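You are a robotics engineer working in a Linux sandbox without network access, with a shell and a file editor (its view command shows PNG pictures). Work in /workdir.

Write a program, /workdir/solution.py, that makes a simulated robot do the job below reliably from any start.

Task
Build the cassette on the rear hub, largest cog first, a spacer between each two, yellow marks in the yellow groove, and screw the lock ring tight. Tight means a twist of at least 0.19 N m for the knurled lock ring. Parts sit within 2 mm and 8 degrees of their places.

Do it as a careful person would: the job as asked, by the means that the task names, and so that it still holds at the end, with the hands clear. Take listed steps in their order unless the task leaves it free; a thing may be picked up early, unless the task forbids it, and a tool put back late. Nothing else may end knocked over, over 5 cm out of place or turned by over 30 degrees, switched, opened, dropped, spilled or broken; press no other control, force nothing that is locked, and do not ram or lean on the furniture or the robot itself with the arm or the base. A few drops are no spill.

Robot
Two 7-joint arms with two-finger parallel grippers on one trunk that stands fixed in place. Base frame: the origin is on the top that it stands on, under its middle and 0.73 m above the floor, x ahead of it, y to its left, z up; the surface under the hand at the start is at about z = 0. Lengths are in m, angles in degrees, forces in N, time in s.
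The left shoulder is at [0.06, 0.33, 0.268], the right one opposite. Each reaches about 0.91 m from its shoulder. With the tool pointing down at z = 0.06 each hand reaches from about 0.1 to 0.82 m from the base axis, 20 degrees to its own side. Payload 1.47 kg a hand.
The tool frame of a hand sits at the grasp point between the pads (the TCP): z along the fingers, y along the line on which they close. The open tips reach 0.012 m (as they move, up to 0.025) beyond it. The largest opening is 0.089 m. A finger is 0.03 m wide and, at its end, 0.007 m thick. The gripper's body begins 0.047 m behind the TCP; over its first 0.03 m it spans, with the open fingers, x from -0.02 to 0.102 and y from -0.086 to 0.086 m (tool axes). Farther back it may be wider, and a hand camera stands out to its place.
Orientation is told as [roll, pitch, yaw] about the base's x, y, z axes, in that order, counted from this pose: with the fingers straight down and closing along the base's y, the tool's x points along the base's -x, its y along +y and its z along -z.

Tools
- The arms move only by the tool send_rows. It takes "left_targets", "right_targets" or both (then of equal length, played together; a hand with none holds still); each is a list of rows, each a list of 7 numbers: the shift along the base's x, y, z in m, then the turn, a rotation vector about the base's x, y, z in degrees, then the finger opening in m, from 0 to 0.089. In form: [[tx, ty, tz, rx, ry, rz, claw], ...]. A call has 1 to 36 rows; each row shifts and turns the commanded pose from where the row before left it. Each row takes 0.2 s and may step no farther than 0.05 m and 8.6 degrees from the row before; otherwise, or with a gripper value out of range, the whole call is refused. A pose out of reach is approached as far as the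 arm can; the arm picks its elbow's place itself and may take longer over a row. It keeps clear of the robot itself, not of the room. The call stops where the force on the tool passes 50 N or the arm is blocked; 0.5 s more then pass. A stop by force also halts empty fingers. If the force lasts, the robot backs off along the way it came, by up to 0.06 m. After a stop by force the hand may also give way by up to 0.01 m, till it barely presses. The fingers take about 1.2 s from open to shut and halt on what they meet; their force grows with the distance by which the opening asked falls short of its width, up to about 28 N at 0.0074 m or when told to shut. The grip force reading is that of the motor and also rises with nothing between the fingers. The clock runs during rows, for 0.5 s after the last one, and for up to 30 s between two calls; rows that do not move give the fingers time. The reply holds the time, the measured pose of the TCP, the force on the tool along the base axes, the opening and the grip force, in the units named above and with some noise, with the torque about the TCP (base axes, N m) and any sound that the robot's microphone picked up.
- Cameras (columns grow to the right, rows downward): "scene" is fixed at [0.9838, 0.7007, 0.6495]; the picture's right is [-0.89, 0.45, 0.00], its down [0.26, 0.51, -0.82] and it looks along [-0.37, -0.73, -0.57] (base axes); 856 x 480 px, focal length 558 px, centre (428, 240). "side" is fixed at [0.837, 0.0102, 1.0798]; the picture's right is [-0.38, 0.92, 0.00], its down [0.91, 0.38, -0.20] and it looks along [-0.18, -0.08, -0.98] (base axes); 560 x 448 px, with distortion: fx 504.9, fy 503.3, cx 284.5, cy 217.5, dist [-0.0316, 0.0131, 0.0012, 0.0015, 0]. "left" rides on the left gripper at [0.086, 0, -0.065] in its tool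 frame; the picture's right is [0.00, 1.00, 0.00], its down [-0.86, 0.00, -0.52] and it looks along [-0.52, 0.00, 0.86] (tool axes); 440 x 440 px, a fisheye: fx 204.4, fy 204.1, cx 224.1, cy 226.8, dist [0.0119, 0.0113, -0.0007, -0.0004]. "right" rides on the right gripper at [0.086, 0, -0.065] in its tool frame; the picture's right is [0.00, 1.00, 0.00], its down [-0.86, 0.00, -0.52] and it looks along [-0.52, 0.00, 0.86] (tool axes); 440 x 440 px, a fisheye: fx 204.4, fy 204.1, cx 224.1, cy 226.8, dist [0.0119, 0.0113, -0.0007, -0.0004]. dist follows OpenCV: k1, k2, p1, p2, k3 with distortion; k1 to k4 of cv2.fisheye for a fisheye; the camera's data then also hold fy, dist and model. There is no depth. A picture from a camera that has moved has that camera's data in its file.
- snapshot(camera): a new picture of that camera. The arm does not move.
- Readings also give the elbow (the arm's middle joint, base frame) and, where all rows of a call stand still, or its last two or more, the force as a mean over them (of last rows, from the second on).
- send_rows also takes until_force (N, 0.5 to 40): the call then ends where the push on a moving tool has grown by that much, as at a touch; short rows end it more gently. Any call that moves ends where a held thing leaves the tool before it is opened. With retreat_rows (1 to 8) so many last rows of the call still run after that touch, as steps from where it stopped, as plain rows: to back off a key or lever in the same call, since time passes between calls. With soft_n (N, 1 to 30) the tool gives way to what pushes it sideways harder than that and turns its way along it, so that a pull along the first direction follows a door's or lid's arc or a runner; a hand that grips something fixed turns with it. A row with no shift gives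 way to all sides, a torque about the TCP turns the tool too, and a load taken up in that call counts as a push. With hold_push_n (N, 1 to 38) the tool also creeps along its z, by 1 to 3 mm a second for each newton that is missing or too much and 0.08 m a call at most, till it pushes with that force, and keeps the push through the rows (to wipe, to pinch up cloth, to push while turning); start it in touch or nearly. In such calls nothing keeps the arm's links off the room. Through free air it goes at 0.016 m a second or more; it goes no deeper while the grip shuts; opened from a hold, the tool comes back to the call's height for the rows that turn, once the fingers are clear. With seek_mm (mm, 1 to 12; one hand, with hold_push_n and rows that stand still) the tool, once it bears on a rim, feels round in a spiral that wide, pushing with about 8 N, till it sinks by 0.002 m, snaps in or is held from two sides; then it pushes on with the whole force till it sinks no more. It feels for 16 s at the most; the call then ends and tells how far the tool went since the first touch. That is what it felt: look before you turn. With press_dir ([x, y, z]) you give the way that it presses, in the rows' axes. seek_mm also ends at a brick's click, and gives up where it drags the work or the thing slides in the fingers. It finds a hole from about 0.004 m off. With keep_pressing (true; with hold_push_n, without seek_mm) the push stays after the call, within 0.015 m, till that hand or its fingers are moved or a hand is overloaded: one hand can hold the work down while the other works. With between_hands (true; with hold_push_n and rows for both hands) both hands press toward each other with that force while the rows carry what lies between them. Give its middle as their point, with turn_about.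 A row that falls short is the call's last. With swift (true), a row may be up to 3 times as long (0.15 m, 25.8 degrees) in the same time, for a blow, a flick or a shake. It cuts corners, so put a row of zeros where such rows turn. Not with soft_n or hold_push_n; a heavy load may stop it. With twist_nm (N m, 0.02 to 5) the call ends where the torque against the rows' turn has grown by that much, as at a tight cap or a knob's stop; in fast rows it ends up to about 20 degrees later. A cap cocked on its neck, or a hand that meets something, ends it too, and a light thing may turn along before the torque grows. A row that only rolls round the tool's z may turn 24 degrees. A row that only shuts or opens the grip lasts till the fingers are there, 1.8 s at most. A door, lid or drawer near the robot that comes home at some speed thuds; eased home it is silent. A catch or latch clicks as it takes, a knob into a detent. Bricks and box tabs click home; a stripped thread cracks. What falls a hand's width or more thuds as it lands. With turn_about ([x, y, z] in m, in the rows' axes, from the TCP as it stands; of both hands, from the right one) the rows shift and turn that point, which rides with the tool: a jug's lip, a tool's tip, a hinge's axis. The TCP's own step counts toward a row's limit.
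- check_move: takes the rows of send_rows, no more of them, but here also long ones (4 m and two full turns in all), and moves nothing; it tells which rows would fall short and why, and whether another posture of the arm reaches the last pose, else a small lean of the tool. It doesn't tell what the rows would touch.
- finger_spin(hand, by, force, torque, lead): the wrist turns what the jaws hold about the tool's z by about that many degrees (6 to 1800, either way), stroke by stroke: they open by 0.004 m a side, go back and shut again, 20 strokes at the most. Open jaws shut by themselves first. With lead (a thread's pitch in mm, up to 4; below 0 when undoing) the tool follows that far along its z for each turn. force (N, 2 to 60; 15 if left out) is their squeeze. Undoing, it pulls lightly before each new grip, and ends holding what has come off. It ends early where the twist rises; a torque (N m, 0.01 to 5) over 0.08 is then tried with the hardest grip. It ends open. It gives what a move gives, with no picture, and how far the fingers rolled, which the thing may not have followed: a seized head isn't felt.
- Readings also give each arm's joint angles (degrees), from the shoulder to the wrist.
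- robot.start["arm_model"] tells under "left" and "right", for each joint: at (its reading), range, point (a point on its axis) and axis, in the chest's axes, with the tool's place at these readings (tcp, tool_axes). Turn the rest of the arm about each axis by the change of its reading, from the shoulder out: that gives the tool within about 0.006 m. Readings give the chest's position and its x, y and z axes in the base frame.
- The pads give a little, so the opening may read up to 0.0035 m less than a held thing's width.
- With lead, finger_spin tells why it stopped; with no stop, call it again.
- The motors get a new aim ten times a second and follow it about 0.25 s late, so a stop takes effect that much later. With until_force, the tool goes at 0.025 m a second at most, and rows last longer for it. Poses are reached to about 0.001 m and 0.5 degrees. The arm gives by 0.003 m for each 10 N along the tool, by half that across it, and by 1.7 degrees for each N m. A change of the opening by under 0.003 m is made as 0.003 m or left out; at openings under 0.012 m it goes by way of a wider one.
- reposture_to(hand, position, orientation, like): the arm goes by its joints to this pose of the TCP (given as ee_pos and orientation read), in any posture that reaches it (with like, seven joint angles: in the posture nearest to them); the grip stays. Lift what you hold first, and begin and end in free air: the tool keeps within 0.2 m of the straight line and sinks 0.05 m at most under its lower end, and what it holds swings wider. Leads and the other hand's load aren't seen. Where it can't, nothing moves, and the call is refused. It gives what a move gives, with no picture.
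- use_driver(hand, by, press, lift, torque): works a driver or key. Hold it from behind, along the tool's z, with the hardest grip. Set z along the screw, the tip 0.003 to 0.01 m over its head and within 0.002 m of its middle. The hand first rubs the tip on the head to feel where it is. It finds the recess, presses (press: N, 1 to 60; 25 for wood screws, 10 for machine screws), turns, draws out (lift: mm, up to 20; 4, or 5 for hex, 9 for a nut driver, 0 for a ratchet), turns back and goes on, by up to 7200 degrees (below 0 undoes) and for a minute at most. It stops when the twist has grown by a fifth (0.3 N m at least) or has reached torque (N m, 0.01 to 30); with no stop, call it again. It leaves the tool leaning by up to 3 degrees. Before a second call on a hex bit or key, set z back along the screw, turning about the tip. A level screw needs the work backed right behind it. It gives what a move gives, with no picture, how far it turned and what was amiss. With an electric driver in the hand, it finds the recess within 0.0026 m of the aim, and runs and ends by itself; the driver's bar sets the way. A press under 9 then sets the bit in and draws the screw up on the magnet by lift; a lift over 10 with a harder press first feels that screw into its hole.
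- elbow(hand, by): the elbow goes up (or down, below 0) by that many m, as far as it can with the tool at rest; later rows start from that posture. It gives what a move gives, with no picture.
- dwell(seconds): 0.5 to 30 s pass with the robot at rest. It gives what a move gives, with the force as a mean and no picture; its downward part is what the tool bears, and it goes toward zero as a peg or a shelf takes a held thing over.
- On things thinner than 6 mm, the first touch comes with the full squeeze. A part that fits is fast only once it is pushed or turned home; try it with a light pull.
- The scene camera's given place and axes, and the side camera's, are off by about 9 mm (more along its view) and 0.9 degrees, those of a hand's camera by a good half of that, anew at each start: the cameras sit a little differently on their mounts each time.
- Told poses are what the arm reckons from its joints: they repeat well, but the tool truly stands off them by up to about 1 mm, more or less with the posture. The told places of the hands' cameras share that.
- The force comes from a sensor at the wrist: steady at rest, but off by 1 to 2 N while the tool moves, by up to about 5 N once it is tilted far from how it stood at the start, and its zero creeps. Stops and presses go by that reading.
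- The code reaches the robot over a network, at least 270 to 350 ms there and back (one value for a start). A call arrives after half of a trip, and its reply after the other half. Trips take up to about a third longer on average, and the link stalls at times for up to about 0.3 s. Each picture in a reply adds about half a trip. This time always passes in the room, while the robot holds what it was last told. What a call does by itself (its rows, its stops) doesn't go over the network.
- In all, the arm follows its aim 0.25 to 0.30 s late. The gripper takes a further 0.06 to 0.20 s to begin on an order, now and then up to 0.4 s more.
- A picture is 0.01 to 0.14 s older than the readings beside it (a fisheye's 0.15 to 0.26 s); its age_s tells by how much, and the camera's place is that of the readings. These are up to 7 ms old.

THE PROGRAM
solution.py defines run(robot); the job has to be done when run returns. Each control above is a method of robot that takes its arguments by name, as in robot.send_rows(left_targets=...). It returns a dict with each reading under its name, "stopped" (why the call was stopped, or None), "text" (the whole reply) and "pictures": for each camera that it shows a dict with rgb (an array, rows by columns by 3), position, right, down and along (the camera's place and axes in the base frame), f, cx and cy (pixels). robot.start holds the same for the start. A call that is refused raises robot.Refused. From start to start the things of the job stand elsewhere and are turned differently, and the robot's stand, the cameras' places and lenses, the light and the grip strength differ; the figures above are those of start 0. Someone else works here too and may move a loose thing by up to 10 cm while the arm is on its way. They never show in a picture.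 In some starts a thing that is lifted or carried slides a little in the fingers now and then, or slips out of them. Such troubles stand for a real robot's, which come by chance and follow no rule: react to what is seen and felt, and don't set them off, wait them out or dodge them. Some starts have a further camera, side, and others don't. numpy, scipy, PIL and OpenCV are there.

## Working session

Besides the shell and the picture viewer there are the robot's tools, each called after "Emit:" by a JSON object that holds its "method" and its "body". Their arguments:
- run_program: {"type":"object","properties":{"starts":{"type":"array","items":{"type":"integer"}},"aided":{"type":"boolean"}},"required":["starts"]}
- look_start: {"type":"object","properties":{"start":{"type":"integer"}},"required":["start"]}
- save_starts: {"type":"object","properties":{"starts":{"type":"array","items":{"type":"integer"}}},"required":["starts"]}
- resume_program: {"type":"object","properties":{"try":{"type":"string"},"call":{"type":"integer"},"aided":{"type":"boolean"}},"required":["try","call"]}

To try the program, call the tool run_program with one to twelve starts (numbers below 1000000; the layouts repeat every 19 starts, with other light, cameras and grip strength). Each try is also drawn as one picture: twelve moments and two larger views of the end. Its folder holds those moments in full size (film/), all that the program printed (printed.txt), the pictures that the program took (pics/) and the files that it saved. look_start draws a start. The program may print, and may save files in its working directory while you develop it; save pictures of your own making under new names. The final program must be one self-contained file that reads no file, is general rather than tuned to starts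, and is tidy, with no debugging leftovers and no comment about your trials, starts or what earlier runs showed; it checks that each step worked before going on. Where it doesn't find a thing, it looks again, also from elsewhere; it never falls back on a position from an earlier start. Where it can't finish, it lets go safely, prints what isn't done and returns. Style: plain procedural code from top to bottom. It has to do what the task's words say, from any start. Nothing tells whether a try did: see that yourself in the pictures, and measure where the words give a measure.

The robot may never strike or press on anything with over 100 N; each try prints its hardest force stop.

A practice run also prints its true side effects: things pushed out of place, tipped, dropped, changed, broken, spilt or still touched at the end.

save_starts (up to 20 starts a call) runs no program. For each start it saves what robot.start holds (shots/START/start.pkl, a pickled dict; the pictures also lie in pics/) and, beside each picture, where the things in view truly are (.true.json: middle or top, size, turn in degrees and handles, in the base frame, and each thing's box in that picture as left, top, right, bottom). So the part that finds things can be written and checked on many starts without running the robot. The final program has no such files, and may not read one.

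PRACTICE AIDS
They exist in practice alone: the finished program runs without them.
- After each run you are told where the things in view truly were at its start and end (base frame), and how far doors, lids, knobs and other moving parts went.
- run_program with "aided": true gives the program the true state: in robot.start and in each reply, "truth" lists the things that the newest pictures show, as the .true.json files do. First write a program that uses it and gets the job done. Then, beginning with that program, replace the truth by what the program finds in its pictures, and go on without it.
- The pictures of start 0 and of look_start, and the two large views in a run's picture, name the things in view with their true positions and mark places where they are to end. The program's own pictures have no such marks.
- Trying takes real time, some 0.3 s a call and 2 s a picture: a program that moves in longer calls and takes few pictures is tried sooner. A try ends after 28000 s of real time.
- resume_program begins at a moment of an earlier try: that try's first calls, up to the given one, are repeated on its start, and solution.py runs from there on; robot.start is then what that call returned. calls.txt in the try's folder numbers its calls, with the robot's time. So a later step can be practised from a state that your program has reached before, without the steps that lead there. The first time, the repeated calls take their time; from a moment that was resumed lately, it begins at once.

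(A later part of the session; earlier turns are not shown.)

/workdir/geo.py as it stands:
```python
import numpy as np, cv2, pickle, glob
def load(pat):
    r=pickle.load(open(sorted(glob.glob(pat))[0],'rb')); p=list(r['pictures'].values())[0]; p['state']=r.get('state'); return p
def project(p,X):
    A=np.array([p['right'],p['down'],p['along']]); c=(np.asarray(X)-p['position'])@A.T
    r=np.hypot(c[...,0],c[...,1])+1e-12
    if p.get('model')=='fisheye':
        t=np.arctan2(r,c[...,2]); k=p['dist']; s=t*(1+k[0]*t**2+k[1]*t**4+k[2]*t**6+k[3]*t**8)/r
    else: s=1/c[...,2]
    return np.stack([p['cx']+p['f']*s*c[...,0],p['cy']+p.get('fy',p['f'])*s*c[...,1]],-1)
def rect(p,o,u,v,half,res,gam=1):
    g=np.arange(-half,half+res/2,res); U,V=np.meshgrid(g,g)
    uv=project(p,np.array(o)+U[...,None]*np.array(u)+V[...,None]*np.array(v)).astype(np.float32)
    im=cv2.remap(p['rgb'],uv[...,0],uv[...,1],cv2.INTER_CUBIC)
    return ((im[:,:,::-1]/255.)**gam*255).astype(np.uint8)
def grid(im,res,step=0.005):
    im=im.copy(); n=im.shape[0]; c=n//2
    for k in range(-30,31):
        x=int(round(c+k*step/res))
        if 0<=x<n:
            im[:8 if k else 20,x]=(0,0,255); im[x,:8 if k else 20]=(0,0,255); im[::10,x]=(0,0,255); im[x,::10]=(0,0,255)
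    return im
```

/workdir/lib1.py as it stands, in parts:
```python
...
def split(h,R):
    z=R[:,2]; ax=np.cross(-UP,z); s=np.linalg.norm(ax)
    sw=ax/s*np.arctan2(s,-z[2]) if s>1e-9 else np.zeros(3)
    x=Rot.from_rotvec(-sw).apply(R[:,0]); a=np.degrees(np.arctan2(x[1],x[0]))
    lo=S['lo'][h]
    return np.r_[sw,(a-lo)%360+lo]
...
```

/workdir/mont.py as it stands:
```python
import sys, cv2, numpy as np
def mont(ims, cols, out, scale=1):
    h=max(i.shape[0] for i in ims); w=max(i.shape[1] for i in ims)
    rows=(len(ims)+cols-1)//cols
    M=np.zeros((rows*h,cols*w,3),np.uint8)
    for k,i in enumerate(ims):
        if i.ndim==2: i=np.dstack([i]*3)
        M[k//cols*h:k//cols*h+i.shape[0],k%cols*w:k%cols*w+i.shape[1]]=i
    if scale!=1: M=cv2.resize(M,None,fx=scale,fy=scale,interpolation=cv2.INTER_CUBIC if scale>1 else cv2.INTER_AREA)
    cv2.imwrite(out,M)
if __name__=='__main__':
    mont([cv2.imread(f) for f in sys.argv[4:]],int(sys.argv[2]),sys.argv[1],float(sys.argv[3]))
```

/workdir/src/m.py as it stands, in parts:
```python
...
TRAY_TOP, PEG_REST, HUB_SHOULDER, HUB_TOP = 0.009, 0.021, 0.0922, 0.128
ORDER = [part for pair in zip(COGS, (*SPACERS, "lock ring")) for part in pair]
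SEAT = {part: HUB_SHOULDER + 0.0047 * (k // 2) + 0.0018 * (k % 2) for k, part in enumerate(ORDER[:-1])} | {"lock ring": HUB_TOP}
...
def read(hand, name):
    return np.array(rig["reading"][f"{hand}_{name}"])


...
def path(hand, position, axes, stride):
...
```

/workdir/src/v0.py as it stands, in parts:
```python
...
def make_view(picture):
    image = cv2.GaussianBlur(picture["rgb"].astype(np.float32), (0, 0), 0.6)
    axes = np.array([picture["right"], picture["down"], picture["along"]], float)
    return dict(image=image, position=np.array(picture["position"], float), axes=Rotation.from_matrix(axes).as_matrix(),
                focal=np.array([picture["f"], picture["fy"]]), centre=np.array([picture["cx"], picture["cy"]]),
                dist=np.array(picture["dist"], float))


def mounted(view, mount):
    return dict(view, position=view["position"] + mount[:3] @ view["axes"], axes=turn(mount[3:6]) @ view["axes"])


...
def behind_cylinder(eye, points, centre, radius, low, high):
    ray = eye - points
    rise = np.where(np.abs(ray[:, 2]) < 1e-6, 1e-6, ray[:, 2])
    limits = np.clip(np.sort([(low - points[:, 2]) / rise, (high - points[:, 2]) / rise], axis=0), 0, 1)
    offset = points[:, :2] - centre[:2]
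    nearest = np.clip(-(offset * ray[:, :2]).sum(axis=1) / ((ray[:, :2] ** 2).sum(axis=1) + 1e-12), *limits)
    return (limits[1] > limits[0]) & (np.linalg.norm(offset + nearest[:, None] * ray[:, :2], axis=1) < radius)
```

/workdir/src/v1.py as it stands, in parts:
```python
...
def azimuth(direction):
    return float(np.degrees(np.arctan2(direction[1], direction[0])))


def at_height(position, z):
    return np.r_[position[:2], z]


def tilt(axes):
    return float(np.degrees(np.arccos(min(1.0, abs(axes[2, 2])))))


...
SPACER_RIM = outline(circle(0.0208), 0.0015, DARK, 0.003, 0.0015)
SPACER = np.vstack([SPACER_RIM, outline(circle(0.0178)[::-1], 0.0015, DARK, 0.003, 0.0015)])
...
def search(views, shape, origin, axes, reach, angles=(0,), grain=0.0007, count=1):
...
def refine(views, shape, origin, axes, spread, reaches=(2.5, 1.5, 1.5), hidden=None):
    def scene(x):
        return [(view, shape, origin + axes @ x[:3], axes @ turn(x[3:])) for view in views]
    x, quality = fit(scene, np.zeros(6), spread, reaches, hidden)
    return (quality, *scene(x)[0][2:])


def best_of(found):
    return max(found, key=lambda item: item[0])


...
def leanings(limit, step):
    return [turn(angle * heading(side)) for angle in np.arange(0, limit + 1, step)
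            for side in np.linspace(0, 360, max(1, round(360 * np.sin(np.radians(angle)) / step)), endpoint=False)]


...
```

View /workdir/v/a.png

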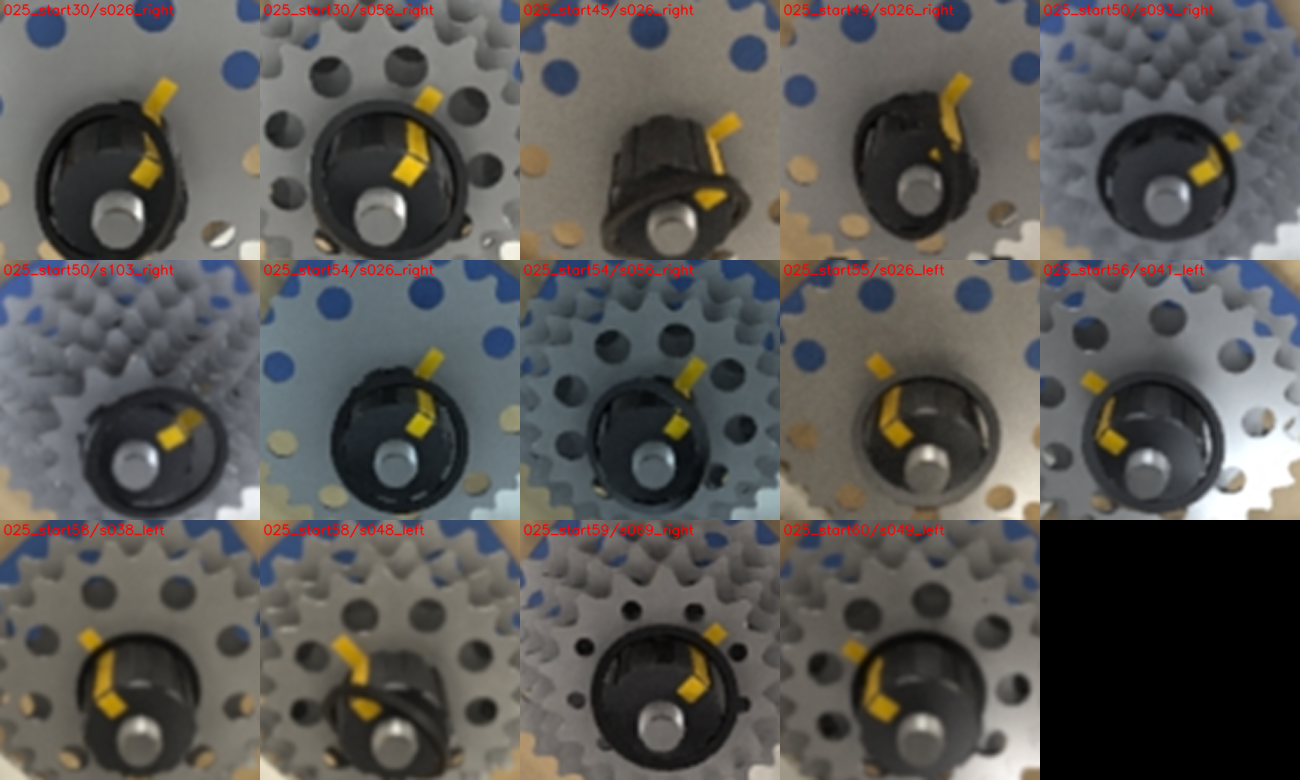

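```bash
cd /workdir && cat dev.py | head -40; cat > hs.py <<'EOF'
import sys,glob,re,pickle,time
sys.path.insert(0,'src')
from m import *
np.set_printoptions(precision=1,suppress=True)
def load(d,n):
    f=glob.glob(f'{d}/s{n:03d}_*.pkl')[0]; r=pickle.load(open(f,'rb')); h=f.split('_')[-1][:-4]
    v=make_view(r['pictures'][h]); v['position']+=r['rig']['offset'][h]
    return mounted(v,r['rig']['mount'][h]), r
def hanging(views,hub,floor):
    def hidden(eye, points):
        beyond = points + 0.5 * (points - eye)
        return behind_cylinder(eye, beyond, hub, 0.0185, floor, HUB_TOP + 0.001)
    found=[]
    for axes in leanings(70,10):
        low = axes[:,2]*[1,1,0]
        for z in (0.0, -0.004):
            origin = at_height(hub + 0.012*low, HUB_TOP + 0.002 + z - 0.012*np.linalg.norm(low))
            found.append(search(views, SPACER_RIM, origin, axes, 0.008)[0])
    fits=[refine(views, SPACER, o, a, [0.002,0.002,0.002,5,5,0.001], (3,2,1.5,1.5), hidden) for _,o,a in sorted(found,key=lambda i:-i[0])[:12]]
    return best_of(fits), sorted([round(f[0],2) for f in fits])[::-1][:6], best_of(found)
if __name__=='__main__':
  for d in sorted(glob.glob('runs/025_*')):
    L=open(d+'/log.txt').read().split('\n')
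    for i,l in enumerate(L):
        if 'INJECT at hub' in l:
            n=next(x for x in L[i:] if ' seated ' in x); k=int(re.search(r'p(\d+)\]',n)[1])
            v1,r=load(d,k); views=[v1]
            if float(n.split()[-1])<0.6: views.append(load(d,k+1)[0])
            hub=r['rig']['hub']; part=ORDER[len(r['rig']['fitted'])]
            th=[t for t in r['truth'] if t['name']=='rear hub'][0]['centre']
            t=max((t for t in r['truth'] if 'spacer' in t['name']),key=lambda t:t['centre'][2])
            t0=time.time(); (q,o,a),qs,s=hanging(views,hub,SEAT[part])
            a=a*np.sign(a[2,2])
            print(d[10:],part[-1],len(views),'true',(np.array(t['centre'])-at_height(np.array(th),0))*1e3,t.get('tilt'),'| got',(o-hub)*1e3,round(tilt(a)),round(azimuth(a[:,2])),qs,'| s',round(s[0],2),(s[1]-hub)*1e3,round(tilt(s[2])),round(time.time()-t0,1))
EOF
python3 hs.py
```

```text
import sys,glob,pickle; sys.path.insert(0,'/workdir/src')
import numpy as np,cv2
from mont import mont
from geo import load
def drawfit(M,scene,x,zoom=3,half=None,pts=True):
    edges,miss,w=M.fit.last; out=[]; k=0; ims={}
    for (view,shape,o,A),(local,found,across,wt) in zip(scene(x),edges):
        key=id(view['image'])
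        if key not in ims: ims[key]=[cv2.resize(np.clip(view['image'],0,255).astype(np.uint8)[:,:,::-1],None,fx=zoom,fy=zoom,interpolation=cv2.INTER_CUBIC),[]]
        im=ims[key][0]; px=M.project(view,o+local@A.T); ims[key][1].append(px)
        for p,m,ww in zip(px,miss[k:k+len(px)],wt):
            q=tuple(int(round(a*8)) for a in (p+.5)*zoom-.5)
            cv2.circle(im,q,8,(0,255,0) if abs(m)<0.6 and ww>0.3 else (0,0,255),-1,cv2.LINE_AA,3)
        k+=len(px)
    for im,px in ims.values():
        px=np.vstack(px); c=(px.max(0)+px.min(0))/2; h=half or int((px.max(0)-px.min(0)).max()/2+8)
        out.append(cv2.getRectSubPix(im,(2*h*zoom,2*h*zoom),tuple(map(float,c*zoom))))
    return out
def tile(ims,cols,path,size=500):
    mont([cv2.resize(i,(size,size),interpolation=cv2.INTER_AREA) for i in ims],cols,path)
tart30 1 2 true [  0.   6. 122.] 46 | got [ -1.    5.3 122.3] 44 89 [1.0, 0.99, 0.99, 0.99, 0.78, 0.56] | s 0.71 [ -1.4   3.6 121.4] 30 1.5
tart30 3 1 true [  5.   2. 122.] 45 | got [  2.7   1.9 122.6] 23 118 [0.89, 0.89, 0.88, 0.78, 0.74, 0.73] | s 0.75 [  2.6   2.8 122.5] 30 0.7
tart45 1 2 true [ -1.  -3. 123.] 34 | got [ -1.2  -3.4 123.4] 34 -108 [0.92, 0.89, 0.82, 0.79, 0.58, 0.49] | s 0.59 [ -1.4  -2.9 122.2] 20 2.2
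tart49 1 2 true [ -3.   5. 122.] 45 | got [ -3.1   4.2 122. ] 42 124 [0.86, 0.84, 0.83, 0.53, 0.44, 0.4] | s 0.7 [ -0.8   2.6 121.9] 30 1.2
tart50 6 1 true [  0.   1. 119.] 0 | got [  0.2   1.2 124.4] 11 -28 [0.57, 0.56, 0.52, 0.52, 0.51, 0.5] | s 0.83 [  2.6   2.7 123.3] 50 0.7
tart50 7 2 true [  5.  -4. 127.] 10 | got [  4.4  -4.4 126.8] 9 -41 [0.95, 0.95, 0.94, 0.94, 0.91, 0.9] | s 0.83 [  4.6  -3.8 127.3] 10 1.3
tart54 1 2 true [  3.   0. 123.] 30 | got [  2.9   0.3 125.1] 34 19 [0.77, 0.76, 0.75, 0.73, 0.71, 0.68] | s 0.79 [  1.6   0.  122.9] 20 1.3
tart54 3 2 true [ -1.   2. 122.] 32 | got [ -2.    2.9 123.7] 34 114 [0.94, 0.9, 0.87, 0.87, 0.86, 0.79] | s 0.71 [ -1.5   2.  122.1] 30 1.4
tart55 1 2 true [  5.  -4. 122.] 48 | got [  4.   -3.6 121.9] 44 -43 [0.87, 0.82, 0.64, 0.57, 0.56, 0.54] | s 0.68 [  2.9  -3.2 121.2] 40 1.3
tart56 2 2 true [  2.  -5. 122.] 45 | got [  2.1  -5.5 122.1] 47 -68 [0.98, 0.98, 0.96, 0.96, 0.87, 0.71] | s 0.77 [  1.6  -4.2 121. ] 40 1.4
tart58 2 1 true [  0.   0. 100.] 0 | got [  5.2  -5.8 125.3] 38 -103 [0.71, 0.71, 0.68, 0.67, 0.67, 0.66] | s 0.8 [  5.1  -3.6 120.7] 40 0.8
tart58 3 2 true [  0.   4. 121.] 39 | got [ -0.3   4.5 120.8] 40 87 [0.83, 0.74, 0.71, 0.65, 0.55, 0.51] | s 0.64 [ -0.2   4.5 121.1] 40 1.4
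tart59 4 1 true [  4.   2. 122.] 39 | got [  2.9   2.5 123.6] 19 89 [0.97, 0.97, 0.95, 0.95, 0.92, 0.91] | s 0.87 [  2.8   2.2 122.2] 20 0.7
tart60 3 1 true [  0.   1. 105.] 0 | got [  2.6  -3.6 122. ] 39 -90 [0.76, 0.74, 0.73, 0.71, 0.71, 0.71] | s 0.81 [  2.8  -3.4 121.9] 40 0.7
```

```bash
cd /workdir; awk '/INJECT right/{f=1} f' runs/025_start50/log.txt | head -16 | grep -v -E "hub |elbow|weight" | cut -c1-230; awk '/set down left/{f=1} f' runs/025_start59/log.txt | grep -E "grip (left|right)|touched|closed|MISHAP|in hand|moved in.*True" | cut -d']' -f2- | cut -c1-62 | head -44 | paste - - - -
```

```text
[104s c54 p18] INJECT right 6 12
[107s c55 p18] SLIP? None 0.0 23.0 [ 0.45 -0.03  0.28]
[109s c56 p18] MISHAP 28 the part slipped out of the right hand
[127s c63 p19] seated 28 0.121 [-0.57 -0.39  1.84] 1.80 -0.829
[133s c67 p21] find 28 0.225 [ -1.07 -10.72   1.  ] 89.77
[133s c67 p21]   seed 28 [ 451.38 -226.81   99.  ] 0.14 [ 458.93 -213.24   88.39] 37.63
[133s c67 p21]   seed 28 [ 423.38 -280.81   75.  ] 0.151 [ 439.74 -289.57   69.43] 21.91
[133s c67 p21]   seed 28 [ 464.38 -316.81  126.  ] 0.2 [ 463.16 -308.03  103.77] 85.27
[133s c67 p21]   seed 28 [ 462.38 -337.81   69.  ] 0.186 [ 480.3  -330.88   77.9 ] 41.75
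[169s c71 p23]   seed 28 [ 461.91 -163.21   99.  ] 0.154 [ 455.84 -177.05   85.55] 43.35
[169s c71 p23]   seed 28 [454.91 -83.21  66.  ] 0.836 [445.15 -90.05  46.46] 51.87
[169s c71 p23] grip left -13.37 -33.02 55.54 2.00
[193s c74 p23] MISHAP 28 the left arm was stopped (stopped in row 11 (left hand): the arm was blocked (upper arm on something outside); the commanded pose is now the measured one)
[202s c78 p24] seated 28 0.102 [-0.78 -0.27  2.11] 0.946 -0.0923
 grip left -2.79 29.70 25.00 68.30	 touched [ 0.3   0.31 -3.39]	 closed left 0 [-0.4 -0.1  0.5]	 MISHAP 16 the fingers did not get the part
 grip left -2.94 -14.09 25.00 68.30	 touched [-0.39  0.65  4.73]	 MISHAP 16 the fingers met something beside the part	 grip left -3.10 30.88 25.00 68.30
 touched [-0.14 -0.48  5.07]	 MISHAP 16 the fingers met something beside the part	 grip left -3.35 75.76 25.00 68.30	 touched [ 0.59 -0.19 -3.48]
 closed left 0.0677 [-0.2 -0.1  2.5]	 MISHAP 16 the part slipped out of the left hand	 grip left -1.96 21.39 25.00 68.30	 touched [-0.12 -0.92 -3.28]
 closed left 0.0048 [-0.8  2.3  4.1]	 MISHAP 16 the fingers did not get the part	 grip left -2.63 112.17 25.00 68.30	 touched [ 0.13 -0.07 -3.58]
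 closed left 0.0677 [ 1.3 -0.9  1.9]	 in hand 0.84 [-1.35  1.    0.43] [0.33 0.2  0.23]	 in hand 0.848 [-1.18 -0.22 -0.11] [0.39 0.3  0.23]	 in hand 0.856 [ 0.64 -0.2   0.32] [ 0.49 -0.19  0.25]
 in hand 0.835 [ 0.43  0.04 -0.  ] [ 0.43 -0.38  0.03]	 in hand 0.844 [ 0.55 -0.18  0.64] [0.5  0.2  0.25]	 in hand 0.864 [-0.31  0.29 -0.06] [0.69 0.12 0.43]	 MISHAP 16 the part does not go on the hub
 grip left -2.88 -36.50 25.00 68.30	 touched [ 0.57 -0.44 -3.73]	 closed left 0.0677 [-1.4  0.4  3.1]	 in hand 0.733 [-0.89  0.96 -0.  ] [-0.21 -1.07  0.2 ]
 in hand 0.622 [-0.14 -0.38 -0.17] [0.66 1.02 0.37]	 in hand 0.673 [ 0.15 -0.02  0.38] [0.51 0.93 0.21]	 in hand 0.709 [-0.23 -0.1   0.14] [ 0.39 -0.44  0.06]	 in hand 0.682 [ 0.02  1.09 -0.13] [ 0.55 -0.17  0.47]
 in hand 0.765 [ 0.23 -1.13 -0.01] [ 0.18 -2.34  0.1 ]	 MISHAP 16 the part does not go on the hub	 grip left -2.91 -82.94 25.00 68.30	 touched [-0.49  1.56 -3.58]
 closed left 0 [-0.3  0.2  0.1]	 MISHAP 16 the fingers did not get the part	 grip left -2.71 -60.47 25.00 68.30	 touched [-0.01  0.38 -3.46]
```

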